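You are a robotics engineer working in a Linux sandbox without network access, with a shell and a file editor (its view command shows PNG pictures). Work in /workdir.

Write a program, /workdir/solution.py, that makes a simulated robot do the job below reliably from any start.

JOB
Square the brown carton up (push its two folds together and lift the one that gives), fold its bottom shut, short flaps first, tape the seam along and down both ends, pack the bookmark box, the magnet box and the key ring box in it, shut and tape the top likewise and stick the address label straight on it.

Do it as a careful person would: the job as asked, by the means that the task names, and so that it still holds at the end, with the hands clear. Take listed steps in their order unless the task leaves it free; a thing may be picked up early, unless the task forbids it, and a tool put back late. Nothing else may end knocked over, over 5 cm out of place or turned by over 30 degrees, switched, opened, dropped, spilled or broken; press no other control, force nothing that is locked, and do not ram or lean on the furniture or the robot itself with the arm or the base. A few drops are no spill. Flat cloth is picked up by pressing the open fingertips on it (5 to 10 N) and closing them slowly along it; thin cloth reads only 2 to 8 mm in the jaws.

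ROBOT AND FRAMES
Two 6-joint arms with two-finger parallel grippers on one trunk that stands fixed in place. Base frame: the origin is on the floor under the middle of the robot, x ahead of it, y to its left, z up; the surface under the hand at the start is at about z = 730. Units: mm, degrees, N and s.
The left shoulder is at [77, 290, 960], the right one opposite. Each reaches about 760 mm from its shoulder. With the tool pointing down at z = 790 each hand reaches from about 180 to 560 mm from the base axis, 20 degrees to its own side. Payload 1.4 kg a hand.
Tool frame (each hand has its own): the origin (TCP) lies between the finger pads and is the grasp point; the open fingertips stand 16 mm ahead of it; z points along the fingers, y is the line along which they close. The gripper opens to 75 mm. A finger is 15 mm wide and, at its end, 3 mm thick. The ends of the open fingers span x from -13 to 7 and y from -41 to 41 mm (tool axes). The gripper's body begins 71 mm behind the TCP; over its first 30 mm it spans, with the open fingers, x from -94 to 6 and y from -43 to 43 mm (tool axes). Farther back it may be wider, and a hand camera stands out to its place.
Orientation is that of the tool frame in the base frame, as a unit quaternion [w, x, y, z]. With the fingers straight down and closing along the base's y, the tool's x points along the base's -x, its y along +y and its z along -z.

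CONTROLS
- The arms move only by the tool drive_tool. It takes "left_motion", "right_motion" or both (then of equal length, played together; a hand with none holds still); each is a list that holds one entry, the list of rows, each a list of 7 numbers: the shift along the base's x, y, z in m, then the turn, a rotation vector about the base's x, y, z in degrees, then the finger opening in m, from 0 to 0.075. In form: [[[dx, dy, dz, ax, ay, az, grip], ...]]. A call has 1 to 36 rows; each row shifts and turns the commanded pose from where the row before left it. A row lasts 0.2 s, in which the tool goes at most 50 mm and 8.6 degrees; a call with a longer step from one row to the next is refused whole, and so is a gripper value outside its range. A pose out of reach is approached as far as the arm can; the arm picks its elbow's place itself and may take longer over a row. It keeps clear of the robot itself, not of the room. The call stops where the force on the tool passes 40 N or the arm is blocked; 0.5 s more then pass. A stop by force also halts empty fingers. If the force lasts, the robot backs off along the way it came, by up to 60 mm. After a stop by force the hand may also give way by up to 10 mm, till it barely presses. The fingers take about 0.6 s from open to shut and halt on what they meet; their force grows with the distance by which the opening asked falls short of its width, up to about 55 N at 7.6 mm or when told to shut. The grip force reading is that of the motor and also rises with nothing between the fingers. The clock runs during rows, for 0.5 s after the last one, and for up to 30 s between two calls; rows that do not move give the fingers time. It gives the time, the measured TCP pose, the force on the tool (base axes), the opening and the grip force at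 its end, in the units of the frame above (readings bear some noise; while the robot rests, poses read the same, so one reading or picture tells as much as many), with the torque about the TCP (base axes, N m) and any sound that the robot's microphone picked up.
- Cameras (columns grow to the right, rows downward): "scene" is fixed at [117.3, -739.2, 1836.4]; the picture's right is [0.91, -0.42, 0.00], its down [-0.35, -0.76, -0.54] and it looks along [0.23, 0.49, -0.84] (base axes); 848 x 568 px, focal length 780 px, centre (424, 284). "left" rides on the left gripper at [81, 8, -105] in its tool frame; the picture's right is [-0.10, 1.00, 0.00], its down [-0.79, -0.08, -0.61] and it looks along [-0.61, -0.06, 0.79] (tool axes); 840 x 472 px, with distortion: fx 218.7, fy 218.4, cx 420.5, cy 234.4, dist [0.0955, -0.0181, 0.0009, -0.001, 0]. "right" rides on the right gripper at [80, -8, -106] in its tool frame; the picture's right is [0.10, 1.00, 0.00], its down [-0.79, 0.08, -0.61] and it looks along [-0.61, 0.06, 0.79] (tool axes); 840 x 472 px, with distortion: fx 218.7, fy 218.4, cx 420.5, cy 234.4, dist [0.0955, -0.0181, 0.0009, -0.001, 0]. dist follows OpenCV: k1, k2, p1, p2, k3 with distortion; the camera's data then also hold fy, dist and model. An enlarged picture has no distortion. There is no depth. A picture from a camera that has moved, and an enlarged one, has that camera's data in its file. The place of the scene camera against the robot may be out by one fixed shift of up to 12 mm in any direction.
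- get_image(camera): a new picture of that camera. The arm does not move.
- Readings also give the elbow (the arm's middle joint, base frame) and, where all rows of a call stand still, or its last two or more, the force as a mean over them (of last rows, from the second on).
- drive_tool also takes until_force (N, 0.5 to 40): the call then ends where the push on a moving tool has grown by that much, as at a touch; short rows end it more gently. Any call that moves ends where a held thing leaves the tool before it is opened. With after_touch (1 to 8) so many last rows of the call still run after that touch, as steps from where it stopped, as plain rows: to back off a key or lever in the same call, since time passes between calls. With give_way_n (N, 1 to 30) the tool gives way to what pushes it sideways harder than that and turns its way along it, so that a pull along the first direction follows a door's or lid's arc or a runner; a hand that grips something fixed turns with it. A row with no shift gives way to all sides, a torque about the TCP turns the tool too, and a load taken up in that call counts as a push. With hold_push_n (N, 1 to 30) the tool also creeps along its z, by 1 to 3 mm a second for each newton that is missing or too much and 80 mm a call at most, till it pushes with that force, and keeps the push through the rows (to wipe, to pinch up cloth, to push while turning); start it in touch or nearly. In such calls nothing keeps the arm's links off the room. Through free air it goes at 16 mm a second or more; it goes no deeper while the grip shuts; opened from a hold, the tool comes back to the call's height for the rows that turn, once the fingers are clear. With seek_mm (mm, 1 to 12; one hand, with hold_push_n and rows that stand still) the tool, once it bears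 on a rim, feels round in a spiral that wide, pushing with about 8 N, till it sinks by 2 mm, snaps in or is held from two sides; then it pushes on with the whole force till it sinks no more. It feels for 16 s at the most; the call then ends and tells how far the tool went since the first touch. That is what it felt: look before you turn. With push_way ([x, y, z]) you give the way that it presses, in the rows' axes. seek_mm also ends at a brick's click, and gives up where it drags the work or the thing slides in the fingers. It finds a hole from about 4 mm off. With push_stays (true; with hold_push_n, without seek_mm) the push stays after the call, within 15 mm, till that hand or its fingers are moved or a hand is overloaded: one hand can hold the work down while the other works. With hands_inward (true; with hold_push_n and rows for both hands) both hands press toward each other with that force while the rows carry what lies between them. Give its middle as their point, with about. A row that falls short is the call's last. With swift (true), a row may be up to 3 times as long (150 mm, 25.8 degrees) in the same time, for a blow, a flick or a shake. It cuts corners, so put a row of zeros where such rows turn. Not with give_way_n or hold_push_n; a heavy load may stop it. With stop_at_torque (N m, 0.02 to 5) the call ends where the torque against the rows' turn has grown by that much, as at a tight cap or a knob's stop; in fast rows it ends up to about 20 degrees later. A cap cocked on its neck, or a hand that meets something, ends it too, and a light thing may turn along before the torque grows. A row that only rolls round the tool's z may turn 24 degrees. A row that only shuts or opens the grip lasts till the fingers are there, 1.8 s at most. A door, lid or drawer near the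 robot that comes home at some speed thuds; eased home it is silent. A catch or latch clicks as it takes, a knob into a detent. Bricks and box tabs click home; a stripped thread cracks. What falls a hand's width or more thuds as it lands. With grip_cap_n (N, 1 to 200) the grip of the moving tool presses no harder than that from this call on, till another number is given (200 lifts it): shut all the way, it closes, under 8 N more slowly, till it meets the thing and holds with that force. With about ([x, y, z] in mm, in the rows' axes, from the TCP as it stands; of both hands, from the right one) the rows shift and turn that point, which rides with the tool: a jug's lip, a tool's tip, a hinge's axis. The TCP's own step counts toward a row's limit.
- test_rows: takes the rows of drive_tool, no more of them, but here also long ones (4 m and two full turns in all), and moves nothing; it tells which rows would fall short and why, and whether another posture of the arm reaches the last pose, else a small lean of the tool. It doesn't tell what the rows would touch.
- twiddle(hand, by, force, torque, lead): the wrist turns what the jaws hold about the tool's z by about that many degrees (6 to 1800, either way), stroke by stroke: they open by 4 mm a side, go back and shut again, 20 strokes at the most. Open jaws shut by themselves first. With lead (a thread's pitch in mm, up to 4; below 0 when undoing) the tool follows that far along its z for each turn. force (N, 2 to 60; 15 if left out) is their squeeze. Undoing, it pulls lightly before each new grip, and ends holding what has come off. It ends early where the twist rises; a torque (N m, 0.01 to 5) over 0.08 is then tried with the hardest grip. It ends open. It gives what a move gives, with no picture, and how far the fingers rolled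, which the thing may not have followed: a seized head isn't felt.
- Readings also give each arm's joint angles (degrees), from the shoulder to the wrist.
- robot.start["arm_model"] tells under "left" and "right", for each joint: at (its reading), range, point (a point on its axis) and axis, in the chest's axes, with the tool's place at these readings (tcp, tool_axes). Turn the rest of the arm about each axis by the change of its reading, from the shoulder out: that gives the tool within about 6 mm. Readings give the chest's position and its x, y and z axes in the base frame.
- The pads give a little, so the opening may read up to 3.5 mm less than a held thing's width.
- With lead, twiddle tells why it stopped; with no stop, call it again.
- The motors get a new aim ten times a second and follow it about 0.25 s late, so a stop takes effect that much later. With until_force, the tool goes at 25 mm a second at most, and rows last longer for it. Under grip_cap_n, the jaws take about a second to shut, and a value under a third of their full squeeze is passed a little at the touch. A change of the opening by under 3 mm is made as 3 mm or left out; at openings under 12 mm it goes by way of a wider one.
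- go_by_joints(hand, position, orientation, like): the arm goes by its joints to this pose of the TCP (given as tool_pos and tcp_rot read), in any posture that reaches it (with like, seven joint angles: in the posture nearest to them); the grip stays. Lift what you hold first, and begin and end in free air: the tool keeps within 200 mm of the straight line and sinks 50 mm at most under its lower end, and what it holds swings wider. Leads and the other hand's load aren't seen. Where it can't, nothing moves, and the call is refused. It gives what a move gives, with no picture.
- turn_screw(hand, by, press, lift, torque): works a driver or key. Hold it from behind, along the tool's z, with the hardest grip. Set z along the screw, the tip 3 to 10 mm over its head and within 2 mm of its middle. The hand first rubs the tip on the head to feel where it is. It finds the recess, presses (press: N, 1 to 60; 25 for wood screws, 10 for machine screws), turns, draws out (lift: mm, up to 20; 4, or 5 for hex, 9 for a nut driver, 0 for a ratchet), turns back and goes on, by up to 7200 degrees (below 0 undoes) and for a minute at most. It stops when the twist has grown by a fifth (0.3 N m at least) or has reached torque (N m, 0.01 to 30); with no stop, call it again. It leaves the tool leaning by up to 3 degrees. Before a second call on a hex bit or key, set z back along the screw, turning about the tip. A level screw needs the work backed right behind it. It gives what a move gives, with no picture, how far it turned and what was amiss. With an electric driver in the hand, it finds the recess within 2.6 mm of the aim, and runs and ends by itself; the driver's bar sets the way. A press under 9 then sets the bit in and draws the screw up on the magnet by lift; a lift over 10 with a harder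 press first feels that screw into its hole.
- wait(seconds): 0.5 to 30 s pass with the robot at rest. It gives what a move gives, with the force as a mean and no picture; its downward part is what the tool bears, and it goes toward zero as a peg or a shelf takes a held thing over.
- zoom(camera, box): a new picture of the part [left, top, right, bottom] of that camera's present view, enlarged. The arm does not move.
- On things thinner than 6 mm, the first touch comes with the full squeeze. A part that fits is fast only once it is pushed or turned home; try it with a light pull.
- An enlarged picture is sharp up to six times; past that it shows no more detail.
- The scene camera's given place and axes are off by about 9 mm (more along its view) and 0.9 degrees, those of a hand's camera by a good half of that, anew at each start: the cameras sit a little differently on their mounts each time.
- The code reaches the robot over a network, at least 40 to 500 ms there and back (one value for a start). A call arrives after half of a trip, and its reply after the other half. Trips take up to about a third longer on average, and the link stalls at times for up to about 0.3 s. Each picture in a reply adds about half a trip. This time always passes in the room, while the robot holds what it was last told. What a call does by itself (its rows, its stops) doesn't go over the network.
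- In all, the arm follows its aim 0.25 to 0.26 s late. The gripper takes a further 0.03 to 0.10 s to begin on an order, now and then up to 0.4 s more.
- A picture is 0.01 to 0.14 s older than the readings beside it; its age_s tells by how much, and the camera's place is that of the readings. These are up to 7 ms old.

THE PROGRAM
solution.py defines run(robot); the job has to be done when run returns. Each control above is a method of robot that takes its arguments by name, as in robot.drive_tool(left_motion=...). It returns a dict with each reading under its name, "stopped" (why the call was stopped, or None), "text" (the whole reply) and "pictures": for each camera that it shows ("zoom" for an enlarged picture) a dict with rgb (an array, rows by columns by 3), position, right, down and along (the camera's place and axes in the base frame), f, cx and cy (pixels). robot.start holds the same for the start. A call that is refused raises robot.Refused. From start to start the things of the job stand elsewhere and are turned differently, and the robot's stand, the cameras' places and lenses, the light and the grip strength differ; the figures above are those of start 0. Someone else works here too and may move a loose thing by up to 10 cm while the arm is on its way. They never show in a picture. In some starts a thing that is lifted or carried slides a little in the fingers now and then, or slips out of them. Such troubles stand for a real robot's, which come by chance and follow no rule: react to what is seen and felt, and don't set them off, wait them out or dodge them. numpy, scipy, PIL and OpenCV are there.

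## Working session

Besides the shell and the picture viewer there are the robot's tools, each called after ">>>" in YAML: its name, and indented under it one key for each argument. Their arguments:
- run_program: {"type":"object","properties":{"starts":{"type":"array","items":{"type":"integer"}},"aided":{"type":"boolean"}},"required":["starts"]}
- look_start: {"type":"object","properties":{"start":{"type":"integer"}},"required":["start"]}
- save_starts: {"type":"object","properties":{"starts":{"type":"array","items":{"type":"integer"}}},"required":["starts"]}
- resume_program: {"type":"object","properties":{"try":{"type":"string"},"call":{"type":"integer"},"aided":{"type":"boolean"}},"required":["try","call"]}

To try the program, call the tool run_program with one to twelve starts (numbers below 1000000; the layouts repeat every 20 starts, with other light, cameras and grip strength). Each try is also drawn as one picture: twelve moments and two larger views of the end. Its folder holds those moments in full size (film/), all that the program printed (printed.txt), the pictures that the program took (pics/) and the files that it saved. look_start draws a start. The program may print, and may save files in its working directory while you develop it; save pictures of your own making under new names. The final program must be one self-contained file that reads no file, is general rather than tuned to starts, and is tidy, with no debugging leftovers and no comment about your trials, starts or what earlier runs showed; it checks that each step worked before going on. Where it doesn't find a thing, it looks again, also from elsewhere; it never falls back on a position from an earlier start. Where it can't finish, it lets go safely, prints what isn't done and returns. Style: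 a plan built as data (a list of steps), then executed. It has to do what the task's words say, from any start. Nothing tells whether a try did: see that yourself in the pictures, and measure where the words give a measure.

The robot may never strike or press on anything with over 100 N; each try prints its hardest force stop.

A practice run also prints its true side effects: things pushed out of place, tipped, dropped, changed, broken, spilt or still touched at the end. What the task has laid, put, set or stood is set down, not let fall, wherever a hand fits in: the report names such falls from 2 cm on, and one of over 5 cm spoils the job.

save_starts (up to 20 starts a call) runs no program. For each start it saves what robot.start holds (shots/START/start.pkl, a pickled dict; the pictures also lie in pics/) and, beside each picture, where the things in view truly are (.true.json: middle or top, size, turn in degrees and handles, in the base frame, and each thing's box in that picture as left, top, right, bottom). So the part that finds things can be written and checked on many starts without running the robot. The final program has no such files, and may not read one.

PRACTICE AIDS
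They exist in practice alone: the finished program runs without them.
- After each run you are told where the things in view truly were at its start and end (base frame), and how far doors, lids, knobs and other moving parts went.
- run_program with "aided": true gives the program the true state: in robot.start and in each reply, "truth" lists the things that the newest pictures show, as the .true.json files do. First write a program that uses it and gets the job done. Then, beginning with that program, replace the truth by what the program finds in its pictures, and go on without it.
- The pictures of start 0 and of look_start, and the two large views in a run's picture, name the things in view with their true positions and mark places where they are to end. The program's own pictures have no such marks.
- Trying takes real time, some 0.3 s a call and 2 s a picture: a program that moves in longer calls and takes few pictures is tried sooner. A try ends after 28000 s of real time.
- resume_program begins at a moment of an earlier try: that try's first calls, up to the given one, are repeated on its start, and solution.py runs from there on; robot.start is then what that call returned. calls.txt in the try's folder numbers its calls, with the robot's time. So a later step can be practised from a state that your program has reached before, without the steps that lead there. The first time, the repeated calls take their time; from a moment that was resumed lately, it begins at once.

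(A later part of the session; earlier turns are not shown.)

```bash
cd /workdir/fin; cat b_rig.py | sed -n '60,440p'
```

```text
def balls(hand, links, grip, cargo=None):
    """The bulk of an arm, as rows of x, y, z and radius."""
    finger = FINGER + (0, grip / 2, 0, 0)
    tool = [finger, finger * (1, -1, 1, 1), GRIPPER, [[84, 8 * SIDE[hand], -110, 22]]]
    tool = np.vstack(tool if cargo is None else tool + [cargo.bulk])
    tool[:, :3] = tool[:, :3] @ links.rotation.T + links.tcp
    _, shoulder, elbow, forearm_end, wrist, _ = links.points
    along, motor = links.frames[2][:, 0], links.frames[3][:, 2]
    arm = [(*wrist, 35), (*(wrist + 60 * motor), 40), (*((wrist + forearm_end) / 2 + 20 * motor), 32), (*elbow, 58)]
    arm += [(*(forearm_end - d * along), 38 if d in (0, 240) else 34) for d in range(0, 241, 40)]
    arm += [(*(shoulder + (elbow - shoulder) * share), 42) for share in (0, 0.2, 0.4, 0.6, 0.8)]
    return np.vstack([tool, arm])


def apart(a, b):
    return (cdist(a[:, :3], b[:, :3]) - a[:, 3:] - b[:, 3]).min()


class Arm:
    """One arm: its model, what it was last told, and what it holds."""

    def __init__(self, hand, start):
        picture = start["pictures"][hand]
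        self.hand, self.reading = hand, start
        tcp, rotation = self.sent = self.read_pose()
        facing = axes(np.array(picture["along"]), np.array(picture["right"]))
        self.model = ArmModel(hand, rotation.T @ (picture["position"] - tcp), rotation.T @ facing)
        self.trim = np.zeros(6)
        self.cargo = None  # what it holds, in the tool frame
        self.aim = Aim(tcp, rotation, 75.0)
        self.aim = self.here()

    def read(self, name):
        return self.reading[f"{self.hand}_{name}"]

    def read_pose(self):
        w, x, y, z = self.read("tcp_rot")
        return vec(*self.read("tool_pos")), Rotation.from_quat([x, y, z, w]).as_matrix()

    def read_joints(self):
        return vec(*self.read("joint angles"))[[0, 1, 3, 4, 5, 6]]

    def loaded_joints(self):
        """The joints as read, less what the links bend under the load and the push."""
        q = self.read_joints()
        return q - self.model.flex * self.torques(q, self.aim)

    def joints(self):
        q = self.loaded_joints()
        return q + self.model.error(q)

    def pose(self, q=None):
        return self.model.links(self.joints() if q is None else q)[3:]

    def here(self):
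        """The aim that asks for nothing but the present pose."""
        return Aim(*self.pose(), self.aim.grip, at=self.aim.at)

    def gap(self):
        return self.read("finger_gap")

    def bulk(self, q=None, grip=None):
        links = self.model.links(self.joints() if q is None else q)
        return balls(self.hand, links, self.gap() if grip is None else grip, self.cargo)

    def room(self, q, grip, own, solids, give=0.0):
        """The distance of the arm's bulk from the solids, and from the robot's body as the robot reckons it from the command."""
        least = (gaps(own[:-5, :3], solids) - own[:-5, 3]).min()
        if not np.any(give) and (gaps(own[:-5, :3], OWN_BODY) - own[:-5, 3]).min() > 50:
            return least
        read = balls(self.hand, chain(self.hand, q - self.model.error(q) + give), grip)[:-5]
        return min(least, (gaps(read[:, :3], OWN_BODY) - read[:, 3]).min() - 2)

    def solve(self, aim):
        """True joint angles for an aim, and how many degrees they stay off the limits."""
        q, margin = self.model.inverse(aim.tcp, aim.rotation)
        if q is None:
            return None, margin
        q_read = q - self.model.offsets
        return q, min((q_read - LIMITS[:, 0]).min(), (LIMITS[:, 1] - q_read).min(), q[2] - 18)

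    def torques(self, q, aim):
        """What the joints have to bear for the load and the push."""
        links = self.model.links(q)
        torque = joint_torques(links, aim.point, aim.push)
        if self.cargo is not None:
            torque += joint_torques(links, self.cargo.carried(aim).at(*self.cargo.balance), self.cargo.weight * UP)
        return torque

    def give(self, q, aim):
        """How far joints and links give under the load and the push."""
        return self.torques(q, aim) * (np.degrees(1 / STIFFNESS) + self.model.flex)

    def command(self, aim):
        """The pose to ask for, so that the hand truly gets to the aim."""
        q, margin = self.solve(aim)
        if margin < -4:
            raise Trouble(f"the {self.hand} hand can't reach {aim.tcp.round()}")
        return forward(self.hand, q - self.model.error(q) + self.trim + self.give(q, aim))

    def correct(self, share, blocked=NO_PUSH):
        """Trims the command by a share of what the hand is off, except along a blocked direction."""
        aim = self.aim.moved(blocked * np.dot(self.here().point - self.aim.point, blocked))
        wanted = self.solve(aim)[0]
        if wanted is not None:
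            self.trim = self.trim + share * (wanted - self.joints())


class Rig:
    """Moves the arms in true coordinates, round the things that stand in the room."""

    def __init__(self, robot):
        self.robot = robot
        self.arms = {hand: Arm(hand, robot.start) for hand in HANDS}
        self.things = {}
        self.heard = []
        self.random = np.random.default_rng(0)

    def __getitem__(self, hand):
        return self.arms[hand]

    def solids(self, *without, extra=()):
        standing = [b for name, thing in self.things.items() if name not in without for b in thing.blocks()]
        return stacked(ROBOT_BODY + standing + list(extra))

    def take_reading(self, reply):
        for arm in self.arms.values():
            arm.reading = {name: value for name, value in reply.items() if name.startswith(arm.hand + "_")}
        self.heard += re.findall(r"[a-z]+", " ".join(re.findall(r"heard: (.*)", reply["text"])))

    # -- straight moves

    def send(self, tracks, **options):
        """Plays equally long lists of aims. Gives the reason for a stop, if any."""
        poses = {hand: [self[hand].sent] + [self[hand].command(aim) for aim in track] for hand, track in tracks.items()}
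        count = len(next(iter(tracks.values())))
        plan = []
        for i in range(count):
            ends = {hand: (Aim(*poses[hand][i], 0), Aim(*poses[hand][i + 1], tracks[hand][i].grip)) for hand in tracks}
            parts = max(rows_between(a, b, 49, 8.5) for a, b in ends.values())
            plan += [(i, {hand: a.toward(b, (k + 1) / parts) for hand, (a, b) in ends.items()}) for k in range(parts)]
        for first in range(0, len(plan), 36):
            batch = plan[first:first + 36]
            lines = {hand: [Aim(*self[hand].sent, 0)] + [row[hand] for _, row in batch] for hand in tracks}
            motions = {f"{hand}_motion": [[row_of(a, b) for a, b in zip(line, line[1:])]]
                       for hand, line in lines.items()}
            reply = self.robot.drive_tool(**motions, **options)
            self.take_reading(reply)
            stop = reply["stopped"] or next((line for line in reply["text"].splitlines() if "out of reach" in line), None)
            shorts = np.array(re.findall(r"\(row (\d+):.*?short by ([0-9.]+) mm and ([0-9.]+) degrees", reply["text"]), float)
            slight = not reply["stopped"] and len(shorts) and (shorts[:, 1:] <= SLIGHT).all()
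            played = int(shorts[0, 0]) if slight else len(batch)
            reached = batch[played - 1][0]
            for hand, line in lines.items():
                self.book(self[hand], line[:played + 1], tracks[hand][reached], stop if not slight or f"{hand} hand" in stop else None)
                self[hand].aim = tracks[hand][reached] if slight else self[hand].aim
            if slight:
                return self.send({hand: track[reached + 1:] for hand, track in tracks.items()}, **options) if reached + 1 < count else None
            if stop:
                for hand in set(HANDS) - set(tracks):
                    self[hand].sent = self[hand].read_pose()
                return stop
        return None

    def brace(self, hand):
        """A stop slackens the idle hand too: this takes its push or its load up again."""
        if any(self[hand].aim.push) or self[hand].cargo is not None:
            self.send({hand: [self[hand].aim]})

    @staticmethod
    def book(arm, line, aim, stop):
        """Notes where a call has left the commanded pose."""
        if not stop:
            arm.sent, arm.aim = (line[-1].tcp, line[-1].rotation), aim
            return
        arm.sent = arm.read_pose()
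        if "on the row's line" in stop:
            spots = [a.toward(b, share) for a, b in zip(line, line[1:]) for share in np.linspace(0, 1, 11)]
            nearest = min(spots, key=lambda spot: norm(spot.tcp - arm.sent[0]))
            arm.sent = nearest.tcp, nearest.rotation
        short = re.match(rf"{arm.hand} hand out of reach.*\(row (\d+):.* short by ([0-9.]+) mm", stop)
        if short and norm(arm.sent[0] - line[int(short[1])].tcp) > float(short[2]) + 6:  # it leans on something
            last, before = line[int(short[1])], line[int(short[1]) - 1]
            reached = last.toward(before, min(1, float(short[2]) / max(norm(last.tcp - before.tcp), 1)))
            arm.sent = reached.tcp, reached.rotation
        arm.aim = aim
        arm.aim = arm.here()

    def move(self, *steps, speed=25, turn=7, touch=None, loose=False, **options):
        """Goes straight through the steps, each a dict of aims by hand; speed and turn are per row.

        With touch (N) it ends at a touch and tells whether there was one. With loose, it goes on
        when something that lay between the fingers leaves them.
        """
        latest = {hand: self[hand].aim for step in steps for hand in step}
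        tracks = {hand: [] for hand in latest}
        for step in steps:
            goal = {**latest, **step}
            count = max(rows_between(latest[hand], goal[hand], speed, turn) for hand in goal)
            for hand in goal:
                tracks[hand] += [latest[hand].toward(goal[hand], (i + 1) / count) for i in range(count)]
            latest = goal
        if touch:
            options["until_force"] = touch
        stop, idle = self.send(tracks, **options), set(HANDS) - set(tracks)
        while stop and loose and "left the tool" in stop:
            for hand in idle:
                self.brace(hand)
            done = int(np.argmin(sum(cdist([self[hand].aim.tcp], [aim.tcp for aim in track])[0]
                                     for hand, track in tracks.items())))
            done = min(done + 1, len(next(iter(tracks.values()))) - 1)
            tracks = {hand: track[done:] for hand, track in tracks.items()}
            stop = self.send(tracks, **options)
        if stop and not (touch and "as much as was asked" in stop):
            raise Trouble(stop.split(";")[0])
        for hand in idle if stop else ():
            self.brace(hand)
        return bool(stop)

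    def grip(self, hands, opening, force=200):
        """Opens or shuts the fingers where they are."""
        step = {hand: self[hand].aim.gripping(opening) for hand in hands}
        self.move(step, loose=True, grip_cap_n=force)

    def settle(self, *hands):
        """Makes up for friction in the joints, until the hands are at their aims."""
        for _ in range(2):
            off = [hand for hand in hands if rows_between(self[hand].here(), self[hand].aim, 1.2, 0.7) > 1]
            if not off:
                return
            for hand in off:
                self[hand].correct(0.85)
            self.move({hand: self[hand].aim for hand in off})

    def feel_down(self, hand, depth, force=4):
        """Lowers the hand to a touch and gives the aim there."""
        if not self.move({hand: self[hand].aim.up(-depth)}, speed=4, touch=force):
            raise Trouble(f"the {hand} hand found nothing under it")
        return self[hand].aim

    # -- moves through free air

    def clearance(self, hand, q, grip, solids, other):
        own = self[hand].bulk(q, grip)
        return min(self[hand].room(q, grip, own, solids), apart(own, other) - ARMS_APART)

    def ease(self, moments, without=(), floor=-math.inf):
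        """The least margin over some moments, in mm to anything; a degree to a joint's limit counts as 3.

        A moment is a dict of aims by hand. Under "at" it may have a thing that the fingertips work on:
        to that and to the table, the fingers may come the nearer the nearer their tips are. Under
        "cargo" it may have what the hands hold, by hand.
        """
        least, solved = math.inf, []
        for moment in moments:
            joints = {}
            for hand in moment.keys() & HANDS:
                joints[hand], margin = self[hand].solve(moment[hand])
                least = min(least, 3 * margin if margin > 0 else margin - 200)
                if least <= floor or joints[hand] is None:
                    return least
            solved.append((moment, joints))
        solids, table = self.solids("table", *without), self.things["table"].blocks()
        for moment, joints in solved:
            worked, bulks = stacked(table + (moment["at"].blocks() if "at" in moment else [])), []
            for hand, q in joints.items():
                aim, cargo = moment[hand], moment.get("cargo", {}).get(hand)
                own = balls(hand, self[hand].model.links(q), aim.grip, cargo)
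                depth = np.linalg.norm(((own[:, :3] - aim.tcp) @ aim.rotation - TIP)[:, ::2], axis=1)
                depth[TOOL_BALLS:len(own) - ARM_BALLS] = 0
                close = (gaps(own[:, :3], worked).min(0) - own[:, 3]) * np.maximum(1, 90 / np.maximum(depth, 1))
                give = self[hand].give(q, aim) if any(aim.push) else 0.0
                least = min(least, close[depth > 26].min(), self[hand].room(q, aim.grip, own, solids, give))
                bulks.append(balls(hand, self[hand].model.links(q + give), aim.grip, cargo) if any(aim.push) else own)
            for a, b in itertools.permutations(bulks, 2):
                least = min(least, apart(a, b), apart(a[-ARM_BALLS:], b) - ARMS_APART)
            if least <= floor:
                break
        return least

    def route(self, hand, goal, solids, other, distance, room=28.0):
        """Joint angles of a way that keeps clear of everything and ends at that distance from the other arm, or None."""
        arm = self[hand]
        low, high = LIMITS.T + arm.model.offsets + [[1], [-1]]
        first, (last, margin) = np.clip(arm.joints(), low, high), arm.solve(goal)
        grip = max(goal.grip, arm.gap())
        if margin < -1 or apart(arm.bulk(last, grip), other) < distance:
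            return None
        ends = [(q, self.clearance(hand, q, grip, solids, other) - 3) for q in (first, last)]

        def free(a, b):
            count = math.ceil(span(a, b) / 18)
            for i in self.random.permutation(count):
                q = a + (b - a) * (i + 1) / count
                needed = min(room, *(least + 0.08 * span(q, end) for end, least in ends))
                if self.clearance(hand, q, grip, solids, other) < needed:
                    return False
            return True

        def sample(spread):
            q = first + (last - first) * self.random.random() + spread * (self.random.normal(size=6) * 20 - (0, 12, 0, 0, 0, 0))
            return np.clip(q, np.maximum(low, (-95, -60, 25, -88, 2, -118)), np.minimum(high, (100, 90, 165, 88, 178, 118)))

        return connect(first, last, free, sample)

    def travel(self, goals, without=(), speed=42):
        """Takes the hands to their goals through free air, one after the other."""
        solids = self.solids(*without)
        for order in itertools.permutations(goals):
            bulks, routes = {hand: self[hand].bulk() for hand in HANDS}, {}
            for hand in order:
                routes[hand] = self.route(hand, goals[hand], solids, bulks[OTHER[hand]], 0 if hand == order[-1] else 45)
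                if routes[hand] is None:
                    break
                bulks[hand] = self[hand].bulk(routes[hand][-1], goals[hand].grip)
            else:
                for hand, route in routes.items():
                    self.follow(hand, route, goals[hand], speed)
                return
        raise Blocked(f"no free way for the {' and '.join(goals)} hand")

    def follow(self, hand, route, goal, speed):
        arm, track = self[hand], []
        for a, b in zip(route, route[1:]):
            spots = [Aim(*arm.pose(a + (b - a) * share), goal.grip) for share in np.linspace(0, 1, 9)]
            count = math.ceil(sum(max(norm(u.tcp - v.tcp) / speed, norm(turn_of(u.rotation @ v.rotation.T)) * 5.4 / speed)
                                  for u, v in zip(spots, spots[1:])) + 1e-6)
            track += [Aim(*arm.pose(a + (b - a) * (i + 1) / count), goal.grip) for i in range(count)]
            track.append(track[-1])
        track[-1] = goal
        arm.trim = np.zeros(6)
        shutting = len(track) // 2 * (goal.grip < arm.gap() - 25)  # the robot checks a call with the fingers as they are
        for part in filter(None, (track[:shutting], track[shutting:])):
            stop = self.send({hand: part})
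            if stop:
                raise (Blocked if "the other arm" in stop else Trouble)(stop.split(";")[0])
        if arm.cargo is None and rows_between(Aim(*arm.sent, 0), Aim(*arm.read_pose(), 0), 3, 1.5) > 1:
            arm.sent = arm.read_pose()
            self.move({hand: goal})


def rows_between(a, b, speed, turn):
    angle = norm(turn_of(b.rotation @ a.rotation.T))
    return max(1, math.ceil(max(norm(b.tcp - a.tcp) / speed, angle / turn) - 1e-6))


def row_of(a, b):
    return [*((b.tcp - a.tcp) / 1000).tolist(), *turn_of(b.rotation @ a.rotation.T).tolist(), float(b.grip) / 1000]


def span(a, b):
    """Roughly how far an arm sweeps between two sets of joint angles (mm)."""
    return norm((a - b) * REACH_PER_DEGREE)


def connect(first, last, free, sample, tries=500):
    """Grows a tree of free moves from each end until they meet, then cuts the corners."""
    if free(first, last):
        return [first, last]
    trees = [[first]], [[last]]

    def nearest(tree, q):
        return min(tree, key=lambda branch: span(branch[-1], q))

    for attempt in range(tries):
        side, q = attempt % 2, sample(min(2.0, 0.4 + attempt / 100))
        branch = nearest(trees[side], q)
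        q = branch[-1] + (q - branch[-1]) * min(1, (120 if attempt % 4 > 1 else 400) / max(span(q, branch[-1]), 1))
        if not free(branch[-1], q):
            continue
        trees[side].append(branch + [q])
        rest = nearest(trees[1 - side], q)
        if free(q, rest[-1]):
            way = branch + [q] + rest[::-1]
            way, short, i = way[::-1] if side else way, [first], 0
            while i < len(way) - 1:
                i = next(j for j in range(len(way) - 1, i, -1) if j == i + 1 or free(way[i], way[j]))
                short.append(way[i])
            return short
    return None
```

```bash
cd /workdir/dev; python3 - <<'EOF'
from ed import sub
sub('b','''    def gap(self):
        return self.read("finger_gap")''','''    def gap(self):
        return float(np.clip(self.read("finger_gap"), 0, 75))''')
EOF
W=190 ./T 100_start53 3 | head -120
```

```text
== 3 square the carton up
  see carton p36 m0.90/2016 [464,-245,737] y-2 err[-1,-5,0]~2 sh2 fl[0,0,0,0] 
#148 push_folds/m L[459,-41,745] F[-1,0,1] g0 
#150 push_folds/f L[461,-44,733] F[-2,1,0] g0  >>  6: the force on the tool changed by as much as was asked
#151 push_folds/m L[462,-57,737] F[-2,1,3] g0 c[466,-243,736] w2 b:0,0,0,0
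#152 catch_folds/m R[455,-439,754] F[0,1,1] g26 
#154 catch_folds/f R[458,-438,741] F[0,0,0] g26  >>  6: the force on the tool changed by as much as was asked
#155 catch_folds/m L[462,-58,737] F[-1,1,4] g0 R[459,-438,745] F[0,0,-2] g26 
#157 catch_folds/m L[462,-62,738] F[0,9,6] g0 d[-6,-12,4] R[456,-422,754] F[1,-10,-1] g27 d[-7,22,11] c[467,-244,738] w2 b:0,0,0,0
#158 catch_folds/m L[461,-64,739] F[0,15,4] g0 d[-9,-30,21] R[456,-419,755] F[-2,-15,0] g28 d[-16,42,24] c[467,-244,740] w2 b:0,0,0,0
#159 push_folds/m L[461,-64,739] F[0,18,7] g0 d[-9,-30,21] R[458,-418,775] F[0,-16,1] g28 d[-18,43,24] c[468,-243,750] w2 b:0,0,0,0
#160 push_folds/m L[461,-63,739] F[0,14,8] g0 d[-7,-23,14] R[461,-414,806] F[1,-14,1] g28 d[-17,39,16] c[470,-241,764] w2 b:0,0,0,0
#161 push_folds/m L[461,-61,737] F[-2,13,9] g0 d[-6,-15,7] R[466,-408,832] F[-1,-13,3] g27 d[-17,36,12] c[472,-238,778] w2 b:0,0,0,0
#162 push_folds/m L[461,-60,737] F[-3,13,13] g0 d[-6,-9,2] R[472,-400,855] F[1,-14,4] g27 d[-20,38,9] c[476,-234,790] w2 b:0,0,0,0
#163 push_folds/m L[463,-37,739] F[-1,0,1] g0 R[457,-451,748] F[0,1,0] g26 c[466,-243,736] w2 b:0,0,0,0
PRINT Trying to square the carton up: the carton's folds do not give.
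#164 free_hands:3296 
#165 back_off/m L[446,-11,824] F[0,0,0] g25 
#166 back_off/m R[426,-476,828] F[0,0,0] g26 
  see carton p37 m0.93/1520 [464,-245,738] y-4 err[-3,-2,3]~3 sh4 fl[0,0,0,0] 
  see carton p39 m0.95/2032 [468,-249,737] y-3 err[2,-6,0]~2 sh2 fl[0,0,0,0] 
#177 push_folds/m L[468,-46,745] F[-1,0,0] g0 
#178 push_folds/f L[468,-47,733] F[1,1,1] g0  >>  6: the force on the tool changed by as much as was asked
#179 push_folds/m L[468,-58,737] F[0,1,3] g0 c[467,-244,736] w2 b:0,0,0,0
#180 catch_folds/m R[459,-442,755] F[0,0,0] g26 
#182 catch_folds/f R[460,-442,742] F[1,-1,1] g26  >>  6: the force on the tool changed by as much as was asked
#183 catch_folds/m L[468,-59,737] F[0,1,2] g0 R[461,-442,746] F[0,-1,-2] g26 
#185 catch_folds/m L[467,-63,737] F[0,10,7] g0 d[-7,-14,6] R[458,-424,755] F[1,-10,0] g27 d[-8,23,11] c[468,-245,738] w2 b:0,0,0,0
#186 catch_folds/m L[453,-97,761] F[1,-1,-1] g0 R[445,-378,778] F[0,0,0] g26 c[466,-200,736] w2 b:0,0,0,0
#187 catch_folds/m L[467,-67,740] F[-1,0,2] g0 R[459,-427,751] F[0,-1,-1] g26 
#188 catch_folds/m L[467,-67,740] F[0,0,2] g0 R[460,-442,749] F[-1,1,1] g26 
#190 catch_folds/m L[459,-77,743] F[-2,0,0] g0 R[450,-401,760] F[1,-1,-1] g26 
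#191 catch_folds/m L[466,-67,741] F[0,-2,3] g0 R[459,-428,747] F[-2,1,1] g26 c[468,-197,736] w2 b:0,0,0,0
#192 catch_folds/m L[466,-67,740] F[0,-1,2] g0 R[460,-444,743] F[-1,1,1] g26 
#195 catch_folds/m L[459,-76,743] F[0,0,0] g0 R[451,-401,762] F[0,-1,-1] g26 c[468,-198,736] w2 b:0,0,0,0
#196 catch_folds/m L[466,-68,740] F[-1,-1,3] g0 R[462,-428,749] F[0,-1,0] g26 c[470,-196,736] w2 b:0,0,0,0
#197 catch_folds/m L[466,-68,740] F[-1,-1,3] g0 R[461,-444,744] F[-1,0,0] g26 
#199 catch_folds/m L[459,-76,742] F[-1,1,0] g0 R[449,-400,756] F[0,-1,-1] g26 
#200 catch_folds/m L[466,-68,740] F[-1,0,2] g0 R[459,-428,742] F[1,0,0] g26 c[472,-192,736] w2 b:0,0,0,0
#201 catch_folds/m L[466,-68,740] F[-2,-1,3] g0 R[459,-441,741] F[0,1,1] g26 
#204 catch_folds/m L[461,-76,745] F[1,-1,-1] g0 R[449,-402,750] F[1,0,0] g26 
#205 catch_folds/m L[465,-68,741] F[-2,-2,3] g0 R[459,-427,741] F[-1,1,4] g26 c[473,-190,736] w2 b:0,0,0,0
#206 catch_folds/m L[465,-68,741] F[-1,-1,3] g0 R[459,-437,741] F[0,2,3] g26 
#209 catch_folds/m L[461,-76,745] F[-2,0,0] g0 R[451,-413,742] F[0,0,-1] g26 c[474,-190,736] w2 b:0,0,0,0
#210 catch_folds/m L[466,-66,740] F[-1,-1,2] g0 R[451,-417,740] F[-6,4,8] g25 d[9,-23,-11] c[474,-188,736] w2 b:0,0,0,0
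#211 catch_folds/m L[466,-66,740] F[-2,1,3] g0 R[456,-438,740] F[-3,5,3] g26 c[475,-188,736] w2 b:0,0,0,0
#214 catch_folds/m L[459,-76,744] F[0,1,-1] g0 R[455,-415,746] F[0,0,-1] g26 
#215 catch_folds/m L[465,-67,741] F[-2,-2,4] g0 R[461,-435,740] F[-2,4,4] g26 c[476,-186,736] w2 b:0,0,0,0
#216 catch_folds/m L[465,-67,741] F[-1,-1,4] g0 R[466,-457,741] F[-1,1,1] g26 
#219 catch_folds/m L[458,-75,744] F[-1,0,0] g0 R[447,-397,759] F[1,-1,-2] g26 c[477,-186,736] w2 b:0,0,0,0
#220 catch_folds/m L[463,-67,741] F[0,-2,2] g0 R[457,-426,746] F[-2,1,0] g26 c[478,-184,736] w2 b:0,0,0,0
PRINT Trying to square the carton up: the carton's folds are not caught between the hands.
#221 free_hands:3296 
#222 back_off/m L[444,-36,826] F[1,-1,-1] g25 c[478,-173,736] w2 b:0,0,0,0
#223 back_off/m R[425,-449,824] F[0,0,-1] g26 
  see carton p40 m0.92/1744 [477,-175,740] y-10 err[-2,-2,5]~3 sh5 fl[0,0,0,0] 
  see carton p42 m0.74/2464 [476,-177,737] y-11 err[-4,-4,0]~6 sh2 fl[0,0,0,0] 
#235 push_folds/m L[498,25,743] F[-1,1,1] g0 
#238 push_folds/f L[498,24,732] F[0,1,0] g0  >>  6: the force on the tool changed by as much as was asked
#239 push_folds/m L[495,14,736] F[-1,1,2] g0 
#240 catch_folds/m R[440,-369,755] F[1,0,1] g26 
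#243 catch_folds/f R[441,-368,741] F[2,-1,2] g26  >>  6: the force on the tool changed by as much as was asked
#244 catch_folds/m L[497,12,736] F[0,0,1] g0 R[441,-366,747] F[1,-1,0] g26 c[478,-174,736] w2 b:0,0,0,0
#247 catch_folds/m L[480,-4,739] F[0,0,0] g0 R[446,-333,767] F[-1,0,0] g26 c[475,-190,737] w2 b:0,0,0,0
#248 catch_folds/m L[495,11,736] F[0,0,0] g0 R[444,-352,752] F[-1,1,1] g26 c[476,-191,737] w2 b:0,0,0,0
#249 catch_folds/m L[495,11,736] F[0,0,0] g0 R[442,-366,748] F[-1,1,0] g26 c[475,-192,738] w2 b:0,0,0,0
#252 catch_folds/m L[480,-4,738] F[1,0,0] g0 R[443,-334,762] F[0,-1,0] g26 c[472,-190,736] w2 b:0,0,0,0
#253 catch_folds/m L[495,12,734] F[0,0,0] g0 R[442,-354,748] F[1,0,2] g26 c[472,-190,738] w2 b:0,0,0,0
#254 catch_folds/m L[495,12,734] F[-1,-1,0] g0 R[440,-365,747] F[0,3,3] g26 c[470,-202,738] w2 b:0,0,0,0
#257 catch_folds/m L[479,-4,739] F[-1,0,0] g0 R[444,-338,754] F[0,0,0] g26 c[470,-190,736] w2 b:0,0,0,0
#258 catch_folds/m L[495,12,735] F[0,0,0] g0 R[444,-350,746] F[1,2,5] g26 c[470,-192,738] w2 b:0,0,0,0
#259 catch_folds/m L[495,12,735] F[0,0,0] g0 R[441,-361,746] F[1,4,7] g26 d[0,-14,-14] c[468,-202,738] w2 b:0,0,0,0
#262 catch_folds/m L[480,-4,739] F[1,0,0] g0 R[442,-344,748] F[1,-2,5] g26 c[468,-190,738] w2 b:0,0,0,0
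#263 catch_folds/m L[494,13,734] F[1,-1,-1] g0 R[441,-349,745] F[-1,5,10] g26 d[3,-21,-21] 
#264 catch_folds/m L[493,12,734] F[0,0,-1] g0 R[439,-366,745] F[-1,4,7] g26 d[2,-18,-17] c[466,-208,738] w2 b:0,0,0,0
#267 catch_folds/m L[479,-5,738] F[0,0,0] g0 R[445,-348,748] F[2,-2,3] g26 c[468,-194,738] w2 b:0,0,0,0
#268 catch_folds/m L[493,12,733] F[0,0,0] g0 R[444,-354,745] F[0,4,8] g26 d[3,-19,-18] c[468,-195,738] w2 b:0,0,0,0
#269 catch_folds/m L[494,12,733] F[0,0,-1] g0 R[442,-370,746] F[0,3,6] g26 c[465,-212,738] w2 b:0,0,0,0
#272 catch_folds/m L[478,-4,738] F[1,-1,0] g0 R[445,-345,753] F[-1,-1,0] g26 c[465,-197,737] w2 b:0,0,0,0
#273 catch_folds/m L[493,12,734] F[2,0,-1] g0 R[444,-359,746] F[-1,2,3] g26 c[464,-201,738] w2 b:0,0,0,0
#274 catch_folds/m L[493,12,734] F[1,0,0] g0 R[441,-375,746] F[-1,3,2] g26 c[461,-217,738] w2 b:0,0,0,0
#277 catch_folds/m L[479,-4,739] F[-1,1,0] g0 R[445,-335,767] F[2,0,-1] g26 c[462,-206,736] w2 b:0,0,0,0
#278 catch_folds/m L[493,13,733] F[0,0,-1] g0 R[443,-354,751] F[-2,1,2] g26 c[462,-206,737] w2 b:0,0,0,0
#279 catch_folds/m L[493,13,733] F[0,-1,-2] g0 R[441,-369,748] F[-1,1,1] g26 c[462,-207,738] w2 b:0,0,0,0
#282 catch_folds/m L[478,-4,739] F[0,1,0] g0 R[443,-332,768] F[1,-1,-1] g26 c[463,-204,736] w2 b:0,0,0,0
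#283 catch_folds/m L[493,12,734] F[-1,0,-1] g0 R[442,-353,751] F[-1,1,1] g26 c[463,-204,737] w2 b:0,0,0,0
PRINT Trying to square the carton up: the carton's folds are not caught between the hands.
#284 free_hands:3296 
#285 back_off/m L[469,41,817] F[0,1,0] g25 
#286 back_off/m R[435,-383,837] F[1,-1,-1] g26 c[463,-204,736] w2 b:0,0,0,0
  see carton p43 m0.88/1488 [460,-203,740] y-5 err[-4,1,5]~4 sh5 fl[0,0,0,0] 
  see carton p45 m0.93/2016 [463,-208,737] y-5 err[-1,-4,1]~4 sh3 fl[0,0,0,0] 
#296 push_folds/m L[471,-3,746] F[-2,1,2] g0 
#298 push_folds/f L[470,-6,732] F[0,0,0] g0  >>  6: the force on the tool changed by as much as was asked
#299 push_folds/m L[468,-18,733] F[-1,2,2] g0 c[463,-205,736] w2 b:0,0,0,0
#300 catch_folds/m R[444,-401,756] F[-1,-1,0] g26 
#302 catch_folds/f R[446,-400,741] F[1,-2,2] g26  >>  6: the force on the tool changed by as much as was asked
#303 catch_folds/m L[468,-19,733] F[-1,1,1] g0 R[446,-400,746] F[0,0,-1] g26 c[462,-205,736] w2 b:0,0,0,0
#305 catch_folds/m L[467,-22,733] F[2,8,5] g0 d[-7,-14,7] R[445,-384,753] F[1,-9,-1] g27 d[-5,22,16] c[464,-206,737] w2 b:0,0,0,0
#306 catch_folds/m L[466,-26,736] F[2,19,2] g0 d[-13,-32,23] R[445,-380,756] F[-1,-18,-1] g28 d[-12,41,30] c[464,-206,739] w4 b:0,0,0,0
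#307 push_folds/m L[466,-26,736] F[0,18,3] g0 d[-13,-32,23] R[447,-378,777] F[-1,-18,2] g28 d[-14,41,28] c[466,-204,750] w11 b:0,0,0,0
#308 push_folds/m L[466,-24,734] F[1,15,5] g0 d[-9,-25,17] R[450,-370,809] F[0,-14,3] g27 d[-13,32,20] c[466,-200,766] w23 b:0,0,0,0
#309 push_folds/m L[465,-22,732] F[-1,11,7] g0 d[-6,-17,11] R[452,-355,837] F[0,-10,4] g27 d[-11,21,11] c[468,-191,780] w36 b:0,0,0,0
#310 push_folds/m L[466,-21,732] F[-1,8,6] g0 d[-5,-11,5] R[455,-335,863] F[0,-5,3] g26 c[469,-180,793] w48 b:0,0,0,0
#311 push_folds/m L[465,-21,732] F[-1,8,7] g0 d[-4,-6,2] R[455,-311,882] F[1,-4,2] g26 c[468,-168,803] w59 b:0,0,0,0
#312 push_folds/m L[466,-21,731] F[-1,6,7] g0 d[-3,-3,-1] R[455,-285,894] F[1,-3,1] g26 c[469,-155,810] w70 b:0,0,0,0
#313 push_folds/m L[466,-20,731] F[-1,6,7] g0 d[-3,-1,-3] R[458,-259,902] F[0,-2,0] g26 c[470,-142,814] w80 b:0,0,0,0
#314 push_folds/m L[466,-20,731] F[0,4,7] g0 d[-3,1,-4] R[459,-230,906] F[0,-2,0] g26 c[470,-128,815] w90 b:0,0,0,0
#315 push_folds/m L[467,-20,732] F[-2,3,3] g0 R[459,-234,901] F[0,-2,10] g26 d[-10,-6,-15] 
#316 push_folds/m L[472,0,735] F[1,0,0] g0 c[470,-128,814] w90 b:0,0,0,0
#317 push_folds/m L[459,112,901] F[-1,0,-1] g0 
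#318 push_folds/m R[461,-199,899] F[1,0,8] g26 d[-9,-10,-16] c[471,-110,812] w102 b:0,0,0,0
#319 push_folds/m R[463,-170,891] F[0,0,4] g26 c[472,-96,808] w113 b:0,0,0,0
#320 push_folds/m R[465,-145,880] F[0,0,3] g26 c[472,-84,801] w123 b:0,0,0,0
#321 push_folds/m R[468,-124,866] F[0,0,1] g26 c[473,-74,794] w132 b:0,0,0,0
#322 push_folds/m R[466,-156,887] F[0,1,1] g26 c[472,-90,804] w119 b:0,0,0,0
#323 push_folds/m R[463,-198,900] F[-1,0,3] g26 c[471,-110,812] w103 b:0,0,0,0
#324 push_folds/m R[461,-241,904] F[0,1,3] g26 c[470,-132,814] w87 b:0,0,0,0
#325 push_folds/m R[455,-299,888] F[0,0,2] g26 c[468,-162,806] w65 b:0,0,0,0
#326 push_folds/m R[450,-348,881] F[-1,1,0] g26 c[468,-166,804] w61 b:0,0,0,0
```

```bash
cd /workdir/fin; cat h_open.py
```

```text
# ---------------------------------------------------------------- opening the flat carton and standing it up

FLAT_WIDTH = 380
LOOSE_SHEAR = 14  # from here on, a light push on the folds opens the carton
OVER_SHEAR = 130  # card springs back: so far past square is the carton bent
OPEN_SHEAR = 64  # about where it then comes to rest
DRAG_FORCE = 8


def carton_ease(job, moments, places, floor):
    """The margin of some work on the carton, which meanwhile takes up these places."""
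    least = job.rig.ease(moments, [CARTON], floor)
    for place in places:
        if least > floor:
            least = min(least, job.space(place, CARTON, overhang=25))
    return least


def between(a, b, count):
    """Places on the way from one place of a thing to another, which is the last."""
    return [b.placed(a.centre + (b.centre - a.centre) * share, a.yaw + wrap(b.yaw - a.yaw) * share)
            for share in np.arange(1, count + 1) / count]


def swung(shear):
    """How far the lying carton's right fold has come from where it lay flat."""
    c, s = cos_sin(shear)
    return vec(0, 160 * (1 - c), 160 * s)


def best_tilt(job, moments, floor=-math.inf, tilts=(0, 12, 24, 36), enough=20):
    """How far a hand is best tilted forward for some moments on the carton, and the margin."""
    return best(tilts, lambda tilt, low: job.rig.ease(moments(tilt), [CARTON], max(low, floor)), enough)


def fold_stop(carton, tilt):
    turn = rz(carton.yaw)
    return tip_at(carton.left_fold() + turn @ (-0.4 * tilt, 12, 0), turn @ rx(-35) @ leaning(0, tilt))


def off_stop(carton, stop):
    """The left hand's way out from under the wall that is about to lean over it."""
    near = [stop.moved(rz(carton.yaw) @ (0, 35, up)) for up in (15, 100)]
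    return near + [near[-1].moved((-15, 95, 70))]


def stop_moments(carton, tilt):
    stop = fold_stop(carton, tilt)
    aims = (stop.pushing(rz(carton.yaw) @ (0, -20, 0)), stop.moved((0, 15, 15)), stop.up(70), off_stop(carton, stop)[-1].up(40))
    return [{LEFT: aim} for aim in aims]


def fold_push(carton, tilt, shear, shift=(0, 0, 0)):
    """The lower fingertip in the crease of the right fold. The upper one catches the fold if it slips."""
    turn = rz(carton.yaw)
    return tip_at(carton.left_fold() + turn @ (swung(shear) + (0, -FLAT_WIDTH, 3.5) + shift),
                  turn @ rx(40) @ leaning(0, tilt), 26.0, TIP - (0, 13, 0))


def push_moments(carton, tilt):
    fold = partial(fold_push, carton, tilt)
    return [{RIGHT: aim} for aim in (fold(0, (0, -14, 2)), fold(14).pushing(rz(carton.yaw) @ (0, 20, 0)), fold(0, (0, -25, 75)),
                                     fold(OVER_SHEAR), fold(OPEN_SHEAR, (0, -30, 60)))]


def opening_ease(job, carton, stand, floor):
    """The margin for opening the carton where it lies, and for raising it from there to where it is to stand."""
    least = min(-2 * job.things["table"].overhang([fold_stop(carton, 0).point]) - 10, job.space(carton, CARTON),
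                job.space(carton.sheared(OPEN_SHEAR), CARTON) - 10, job.space(carton.sheared(112), CARTON) - 10)
    for moments in (stop_moments, push_moments):
        if least > floor:
            least = min(least, best_tilt(job, partial(moments, carton), floor)[1])
    if least > floor:
        ways = raisings(carton.sheared(OPEN_SHEAR), stand, few=True)
        least = min(least, best(ways, lambda way, low: raising_ease(job, way, max(low, floor)), least)[1])
    return least


def drag_tip(carton, hand, depth, tilt, inward):
    point = (carton.at(depth, 80 * SIDE[hand], 52.7) if carton.upright
             else at_height(carton.at(0, 115 * SIDE[hand], depth), TABLE_Z + 7))
    return tip_at(point, leaning(-inward * SIDE[hand], tilt))


def drag(job, target):
    """Slides the flat or the shut carton over the table under two fingertips."""
    rig = job.rig

    def score(hand, touch, floor):
        moments = [{hand: drag_tip(place, hand, *touch).up(up)} for place in (job.carton, target) for up in (5, 50)]
        return rig.ease(moments, [CARTON], floor)

    def tips(place, up=0):
        return {hand: drag_tip(place, hand, *touches[hand]).up(up) for hand in HANDS}

    options = nearest_first(both_ways(45, 2), (15, 0, 30, 40, -12), (10, 45, 80))
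    touches = {hand: choose(options, partial(score, hand), "slide the carton", enough=15) for hand in HANDS}
    job.approach(CARTON, tips(job.carton, 50))
    rig.move(tips(job.carton, 30))
    rig.settle(*HANDS)
    level = {hand: rig.feel_down(hand, 45, 5).point[2] for hand in HANDS}

    def pressed(place):
        return {hand: aim.up(level[hand] - aim.point[2]).pushing(-DRAG_FORCE * UP) for hand, aim in tips(place).items()}

    rig.move(*map(pressed, [job.carton, *(slide_way(job, target) or [target])]), speed=10)
    for _ in range(2):
        for hand in HANDS:
            rig[hand].correct(0.9, UP)
        rig.move(pressed(target))
    for hand in HANDS:
        rig[hand].trim = np.zeros(6)
    job.carton = target if target.upright else target.sheared(FLAT_SHEAR)
    rig.move(tips(target), tips(target, 50))
    if not job.glance(CARTON, HANDS, spans={"x": 21, "y": 21}):
        job.find(CARTON, RIGHT)


def slide_way(job, target):
    """Places on a free way for the carton, or None."""
    tight = min(6, *(job.space(place, CARTON, overhang=90) - 2 for place in (job.carton, target)))
    for back in (0, 25, 50):
        middle = between(job.carton, target, 2)[0].varied("x", -back)
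        way = between(job.carton, middle, 3) + between(middle, target, 3)
        if all(job.space(place, CARTON, overhang=90) > tight for place in way):
            return way
    return None


def lay_ready(job):
    """Slides the flat carton to where both hands can open it, unless it lies there."""
    stand = next(standing_places(job, OPEN_SHEAR))

    def score(place, floor):
        least = opening_ease(job, place, stand, max(floor, -5))
        return least if least <= max(floor, -5) or slide_way(job, place) else -5

    for _ in range(3):
        margin = opening_ease(job, job.carton, stand, -5)
        if margin > (3 if job.carton.shear < LOOSE_SHEAR else -2):
            return
        spots = nearest_first(both_ways(8, 10), both_ways(20, 5), both_ways(4, 3))
        target = choose((job.carton.placed(vec(420 + x, -170 + y, 0), yaw) for x, y, yaw in spots), score,
                        "open the carton", enough=18, least=-2)
        if margin > max(-2, opening_ease(job, target, stand, -5) - 4):
            return
        drag(job, target)


def fold_pressure(job, shear):
    """The push across the carton that keeps it opening: the flatter it is, the more it takes."""
    return rz(job.carton.yaw)[:, 1] * job.fold_force * np.interp(shear, (12, 20, 30, 40, 60, 85), (1, 0.85, 0.65, 0.45, 0.25, 0.12))


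def catch_folds(job, stop, fold):
    """Gets the lying carton between the hands, and gives the right hand's shift from where the fold was seen.

    While the carton is flat, it gives only to a push on the very crease, which may take a few tries to meet.
    """
    rig, shear, across = job.rig, job.carton.shear, rz(job.carton.yaw)[:, 1]
    rig.move({RIGHT: fold(0, (0, -14, 12))})
    rig.settle(RIGHT)
    rise = rig.feel_down(RIGHT, 30).point[2] - TABLE_Z - 1.5
    for _ in range(8):
        rig.move({LEFT: stop, RIGHT: fold(shear, (0, -14, rise))}, speed=5, loose=True)
        rig.settle(RIGHT)
        for stages in (((0, 0.1), (0, 0.3), (2, 0.5)), ((2, 0.7), (3, 1))):
            pushes = [(lift, share * fold_pressure(job, shear)) for lift, share in stages]
            rig.move(*({LEFT: stop.pushing(-push - 3 * UP), RIGHT: fold(shear + lift, (0, 0, rise)).pushing(push)}
                       for lift, push in pushes), speed=3, loose=True)
            slip = sum(SIDE[hand] * (rig[hand].aim.point - rig[hand].here().point) @ across for hand in HANDS)
            if slip > 13:
                break
        else:
            return vec(0, 0, rise)
        if shear > LOOSE_SHEAR and slip < 30:  # the fold lies between the fingers
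            return vec(0, 12, -13)
        rig.move({LEFT: stop, RIGHT: fold(shear, (0, 0, rise))}, speed=3, loose=True)
        rise += -2.5 if slip > 30 else 4
    raise Trouble("the carton's folds are not caught between the hands")


def push_folds(job):
    """Pushes the two folds together, lifting the right one, and bends the carton past square."""
    rig = job.rig
    stop_tilt, tilt = (best_tilt(job, partial(moments, job.carton))[0] for moments in (stop_moments, push_moments))
    job.approach(CARTON, {LEFT: fold_stop(job.carton, stop_tilt).up(70),
                          RIGHT: fold_push(job.carton, tilt, 0, (0, -25, 75))}, ["shear"])
    carton = job.carton = job.carton.sheared(2) if job.carton.shear < 9 else job.carton
    fold, across = partial(fold_push, carton, tilt), rz(carton.yaw)[:, 1]
    rig.move({LEFT: fold_stop(carton, stop_tilt).up(15)})
    rig.settle(LEFT)
    stop = rig.feel_down(LEFT, 30).moved(-11 * across).up(0.5)
    rig.move({LEFT: rig[LEFT].aim.up(4)}, {LEFT: stop.up(3)}, {LEFT: stop}, speed=4)
    shift = catch_folds(job, stop, fold)
    way = [{LEFT: stop.moved(20 * across).up(8), RIGHT: fold(carton.shear, (0, -25, 0))}, {LEFT: stop, RIGHT: fold(carton.shear + 3, shift)}]
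    for shear in np.linspace(carton.shear + 10, 88, 8):
        push = fold_pressure(job, shear)
        way.append({LEFT: stop.pushing(-push - 3 * UP), RIGHT: fold(shear, shift).pushing(push)})
        rig.move(way[-1], speed=6, loose=True)
        if norm(rig[RIGHT].here().point - rig[RIGHT].aim.point) > 25:
            rig.move(*({LEFT: stop, RIGHT: step[RIGHT].pushing(2 * across)} for step in way[:0:-1]), way[0], speed=12, loose=True)
            job.fold_force += 2
            raise Trouble("the carton's folds do not give")
    rig.move({LEFT: stop, RIGHT: fold(88, shift).pushing(push - 11 * UP)}, speed=5, loose=True)
    rig.move({LEFT: stop.moved(20 * across).up(5)}, speed=4)
    rig.move(*({LEFT: aim} for aim in off_stop(carton, stop)))
    tight = min(10, job.space(carton.sheared(88), CARTON, overhang=90) - 4)
    for shear, press in ((100, 10), (111, 7), (121, 4), (OVER_SHEAR, 2), (116, 2), (100, 4), (85, 4), (OPEN_SHEAR, 2)):
        if shear < 90 or job.space(carton.sheared(shear), CARTON, overhang=90) > tight:
            rig.move({RIGHT: fold(shear, shift).pushing(across - press * UP)}, speed=8, loose=True)
    rig.move({RIGHT: fold(OPEN_SHEAR - 10, (0, -10, 0))}, {RIGHT: fold(OPEN_SHEAR - 10, (0, -25, 10))}, speed=8, loose=True)
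    rig.move({RIGHT: fold(OPEN_SHEAR, (0, -30, 60)), LEFT: rig[LEFT].aim.up(40)}, loose=True)
    job.carton = carton.sheared(OPEN_SHEAR)


def square_up(job):
    if job.carton.shear < 40:
        lay_ready(job)
        push_folds(job)
    job.find(CARTON, LEFT, ["shear"], {"shear": 30, "x": 28, "y": 42, "yaw": 12})
    if job.carton.shear < 40:
        raise Trouble("the carton has not opened")


# -- raising it by its upper flap

RAISING = ((0, 0, 0), (10, 0, 2), (20, 0, 5), (30, 0, 10), (45, 0, 22), (60, 0.2, 30), (75, 0.6, 30), (90, 1, 20))


def standing_places(job, shear):
    """Free places for the carton to be raised to, from where both hands can take it."""
    upright = Carton(vec(0, 0, 0), np.eye(3), shear).resting()
    for yaw, (x, y) in itertools.product((35, 25, 15), nearest_first(both_ways(20, 5), both_ways(30, 3))):
        place = upright.placed(vec(380 + x, -90 + y, 0), yaw - 0.8 * max(shear - 68, 0))
        if carton_ease(job, [over_shorts(place), short_pinch(place)], [place], 15) > 15:
            yield place
    raise Trouble("there is no room to stand the carton")


def raising(carton, stand, along, skew, dip, side):
    """The places of a carton that is raised onto its far end, each with the aim of the hand on its upper flap."""
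    start = carton.on_flap("far", 0, 48, along)
    pin = (start - carton.centre) @ carton.rotation
    end, way = stand.at(*pin), []
    for tilt, share, lift in RAISING:
        turn = rz(carton.yaw + wrap(stand.yaw - carton.yaw, -60 * (side < 0)) * share)
        place = replace(carton, rotation=turn @ ry(tilt - 90)).resting()
        point = at_height(start + (end - start) * tilt / 90, place.at(*pin)[2] + lift)
        way.append((replace(place, centre=point - place.rotation @ pin),
                    Aim(point, turn @ ry(max(tilt, dip)) @ sideways(skew, 0, side), 0.0)))
    return way


def raisings(carton, stand, few=False):
    pinches = itertools.product(*(((20, 35), (30, 60), (-30, -60)) if few else ((20, 28, 35, 45), (30, 60, 0), (-45, -30, -65, -15))))
    return (raising(carton, stand, along, skew, dip, 1) for dip, along, skew in pinches)


def before_flap(aim):
    return aim.back(65).up(10).gripping(62.0)


def off_flap(place, aim):
    turn = rz(place.yaw)
    return Aim(aim.tcp + 37 * UP, turn @ ry(-15) @ turn.T @ aim.rotation, 40.0)


def raising_ease(job, way, floor, hand=LEFT):
    (lying, first), last = way[0], way[-1]
    moments = [{hand: before_flap(first)}, {hand: first.gripping(50.0), "at": lying}, {hand: off_flap(*last)}]
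    return carton_ease(job, moments + [{hand: aim} for _, aim in way[1:]], [place for place, _ in way[3::2]], floor)


def raise_carton(job, hand, ways):
    """Stands the lying carton on its far end; ways gives the options for a carton."""
    rig = job.rig

    def chosen():
        return choose(ways(job.carton), lambda way, floor: raising_ease(job, way, floor, hand), "stand the carton up", enough=14)

    job.park(OTHER[hand])
    job.approach(CARTON, {hand: before_flap(chosen()[0][1])}, ["shear", "far"])
    places, aims = zip(*chosen())
    rig.move({hand: aims[0].back(55).gripping(62.0)})
    rig.settle(hand)
    rig.move({hand: aims[0].gripping(62.0)}, {hand: aims[0].gripping(45.0)}, speed=15)
    rig.grip([hand], 0.0, 7)
    rig.move(*({hand: aim} for aim in aims[1:4]), speed=9)
    rig.move(*({hand: aim} for aim in aims[4:]), speed=15, grip_cap_n=30)
    rig.move({hand: aims[-1].up(-18)}, speed=4)
    job.carton = places[-1].resting()
    rig.grip([hand], 40.0)
    rig.move({hand: off_flap(places[-1], aims[-1])}, loose=True)


def stand_up(job):
    """Stands the carton on its top flaps, so that its bottom is up."""
    if not job.carton.upright:
        stands = list(itertools.islice(standing_places(job, job.carton.shear), 4))
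        raise_carton(job, LEFT, lambda carton: (way for stand in stands for way in raisings(carton, stand)))
    job.find(CARTON, RIGHT, SIDES, {"x": 21, "y": 21, "yaw": 12, "shear": 12})
```

```bash
cd /workdir/dev; cat > sq.py <<'EOF'
import sys,glob,re,os
for d in sorted(glob.glob('/workdir/runs/*')):
    n=os.path.basename(d)
    if not n[:3].isdigit() or int(n[:3])<int(sys.argv[1]) or not os.path.exists(d+'/log.txt'): continue
    L=open(d+'/log.txt').read().split('\n')
    try: a=next(i for i,l in enumerate(L) if l.startswith('== 3 sq')); b=next(i for i,l in enumerate(L) if l.startswith(('== 3 done','== 3 FAIL')))
    except StopIteration: continue
    out=[];cur=None;err=''
    for i in range(a,b):
        l=L[i]
        if 'see carton' in l and 'REJ' not in l:
            m=re.search(r'err\[(-?\d+),(-?\d+)',l); err=m[2] if m else '?'
        if 'push_folds/f' in l:
            z0=re.search(r'L\[.*?,(\d+)\]',l)[1]; z1=re.search(r'L\[.*?,(\d+)\]',L[i+1])
            cur=dict(e=err,z=f'{z0}>{z1 and z1[1]}',n=0,F=0,res='ok',w=0); out.append(cur)
        if cur and 'catch_folds/m' in l and ' L[' in l: cur['n']+=1
        if cur and ('catch_folds/m' in l or 'push_folds/m' in l):
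            m=re.search(r'R\[.*?\] F\[-?\d+,(-?\d+)',l)
            if m and cur['w']<6: cur['F']=max(cur['F'],-int(m[1]))
            m=re.search(r' w(\d+)',l)
            if m: cur['w']=max(cur['w'],int(m[1]))
        if cur and l.startswith('PRINT'): cur['res']=l.split(':')[-1][-22:]
    print(n[:3]+n[9:].rjust(4),' | '.join(f"e{c['e']} L{c['z']} n{c['n']} F{c['F']} {c['res']}" for c in out))
EOF
python3 sq.py 85; W=170 ./T 100_start58 3 | grep -A22 "push_folds/f" | head -30
```

```text
085   2 
085   6 
085   7 
086   2 
086   4 
086   6 
086   7 
087  12 
087   2 
087   4 
087   6 
087   7 
088  12 
088   2 
088   4 
088   6 
088   7 
089  12 
089  13 
089   2 
089   6 
089   7 
090   0 
090  11 
090  13 
090  14 
090  16 
090   8 
090   9 
091  15 
091  17 
091  18 
091  19 
091   3 
091   4 
091   5 
092   1 
092  18 
092  19 
092  29 
092   4 
092   5 
093  11 
094  11 
094  18 
094  29 
094   3 
094   4 
094   5 
095  18 
095   4 
095   5 
096  24 
096  25 
096  39 
097  20 
097  21 
097  22 
097  25 
097  27 
097  30 
097  33 
097  39 
098  23 
098  24 
098  26 
098  28 
098  29 
098  31 
098  32 
098  34 
099   0 
099   1 
099  15 
099  16 
099  17 
099   2 
099   5 
100  41 
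100  47 
100  49 
100  53 
100  56 
100  57 
100  58 
#171 push_folds/f L[324,50,731] F[1,0,2] g0  >>  6: the force on the tool changed by as much as was asked
#172 push_folds/m L[323,39,731] F[-2,8,11] g0 d[2,1,-2] 
#173 catch_folds/m R[348,-349,755] F[-1,0,1] g26 
#176 catch_folds/f R[349,-344,739] F[0,-1,1] g26  >>  6: the force on the tool changed by as much as was asked
#177 catch_folds/m L[323,38,731] F[-2,10,12] g0 d[2,1,-2] R[348,-343,745] F[0,0,-1] g26 
#179 catch_folds/m L[325,28,737] F[0,1,0] g0 R[344,-311,766] F[1,0,-1] g26 c[344,-162,736] w2 b:0,0,0,0
#180 catch_folds/m L[325,37,732] F[1,-3,1] g0 R[351,-330,750] F[0,0,1] g26 c[344,-162,737] w2 b:0,0,0,0
#181 catch_folds/m L[326,37,731] F[0,-2,1] g0 R[350,-346,753] F[-1,1,0] g26 c[344,-162,736] w2 b:0,0,0,0
#183 catch_folds/m L[328,27,736] F[0,0,-1] g0 R[342,-312,767] F[0,0,-1] g26 c[344,-164,737] w2 b:0,0,0,0
#184 catch_folds/m L[328,34,731] F[0,-2,0] g0 R[347,-330,751] F[0,1,0] g26 c[344,-164,736] w2 b:0,0,0,0
#185 catch_folds/m L[327,34,731] F[0,-1,0] g0 R[349,-346,754] F[-1,0,2] g26 
#186 catch_folds/m L[327,28,736] F[-1,0,1] g0 R[344,-311,772] F[0,0,0] g26 
#187 catch_folds/m L[327,36,731] F[0,-1,0] g0 R[347,-330,753] F[0,0,0] g26 
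#188 catch_folds/m L[327,36,731] F[0,-1,0] g0 R[349,-346,758] F[-1,0,0] g26 
#189 catch_folds/m L[327,28,736] F[0,1,0] g0 R[343,-312,775] F[1,-1,-1] g26 
#190 catch_folds/m L[326,36,731] F[2,-1,0] g0 R[347,-332,757] F[-1,0,0] g26 
#191 catch_folds/m L[327,36,731] F[0,-1,1] g0 R[349,-348,762] F[0,1,0] g26 
#193 catch_folds/m L[328,28,736] F[0,0,0] g0 R[344,-311,779] F[0,0,-1] g26 
#194 catch_folds/m L[329,36,731] F[-1,-1,3] g0 R[346,-330,765] F[-1,0,0] g26 
#195 catch_folds/m L[329,36,731] F[-1,0,2] g0 R[350,-345,767] F[-1,1,1] g26 
#198 catch_folds/m L[327,29,736] F[-1,1,0] g0 R[343,-313,784] F[1,-2,0] g26 
#199 catch_folds/m L[328,37,731] F[1,0,1] g0 R[346,-331,765] F[1,-1,-1] g26 
#200 catch_folds/m L[328,37,731] F[-1,-2,1] g0 R[348,-346,768] F[-1,1,0] g26 
--
#225 push_folds/f L[333,37,731] F[1,1,0] g0  >>  6: the force on the tool changed by as much as was asked
#226 push_folds/m L[335,26,732] F[0,1,4] g0 c[344,-165,736] w2 b:0,0,0,0
#227 catch_folds/m R[349,-358,752] F[0,2,0] g26 
#230 catch_folds/f R[350,-356,739] F[-1,0,0] g26  >>  7: the force on the tool changed by as much as was asked
#231 catch_folds/m L[336,26,732] F[0,1,2] g0 R[349,-356,748] F[1,0,-1] g26 
#234 catch_folds/m L[335,25,733] F[-1,8,3] g0 d[6,-10,5] R[349,-340,752] F[1,-8,-2] g27 d[-3,18,13] c[345,-164,738] w2 b:0,0,0,0
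```

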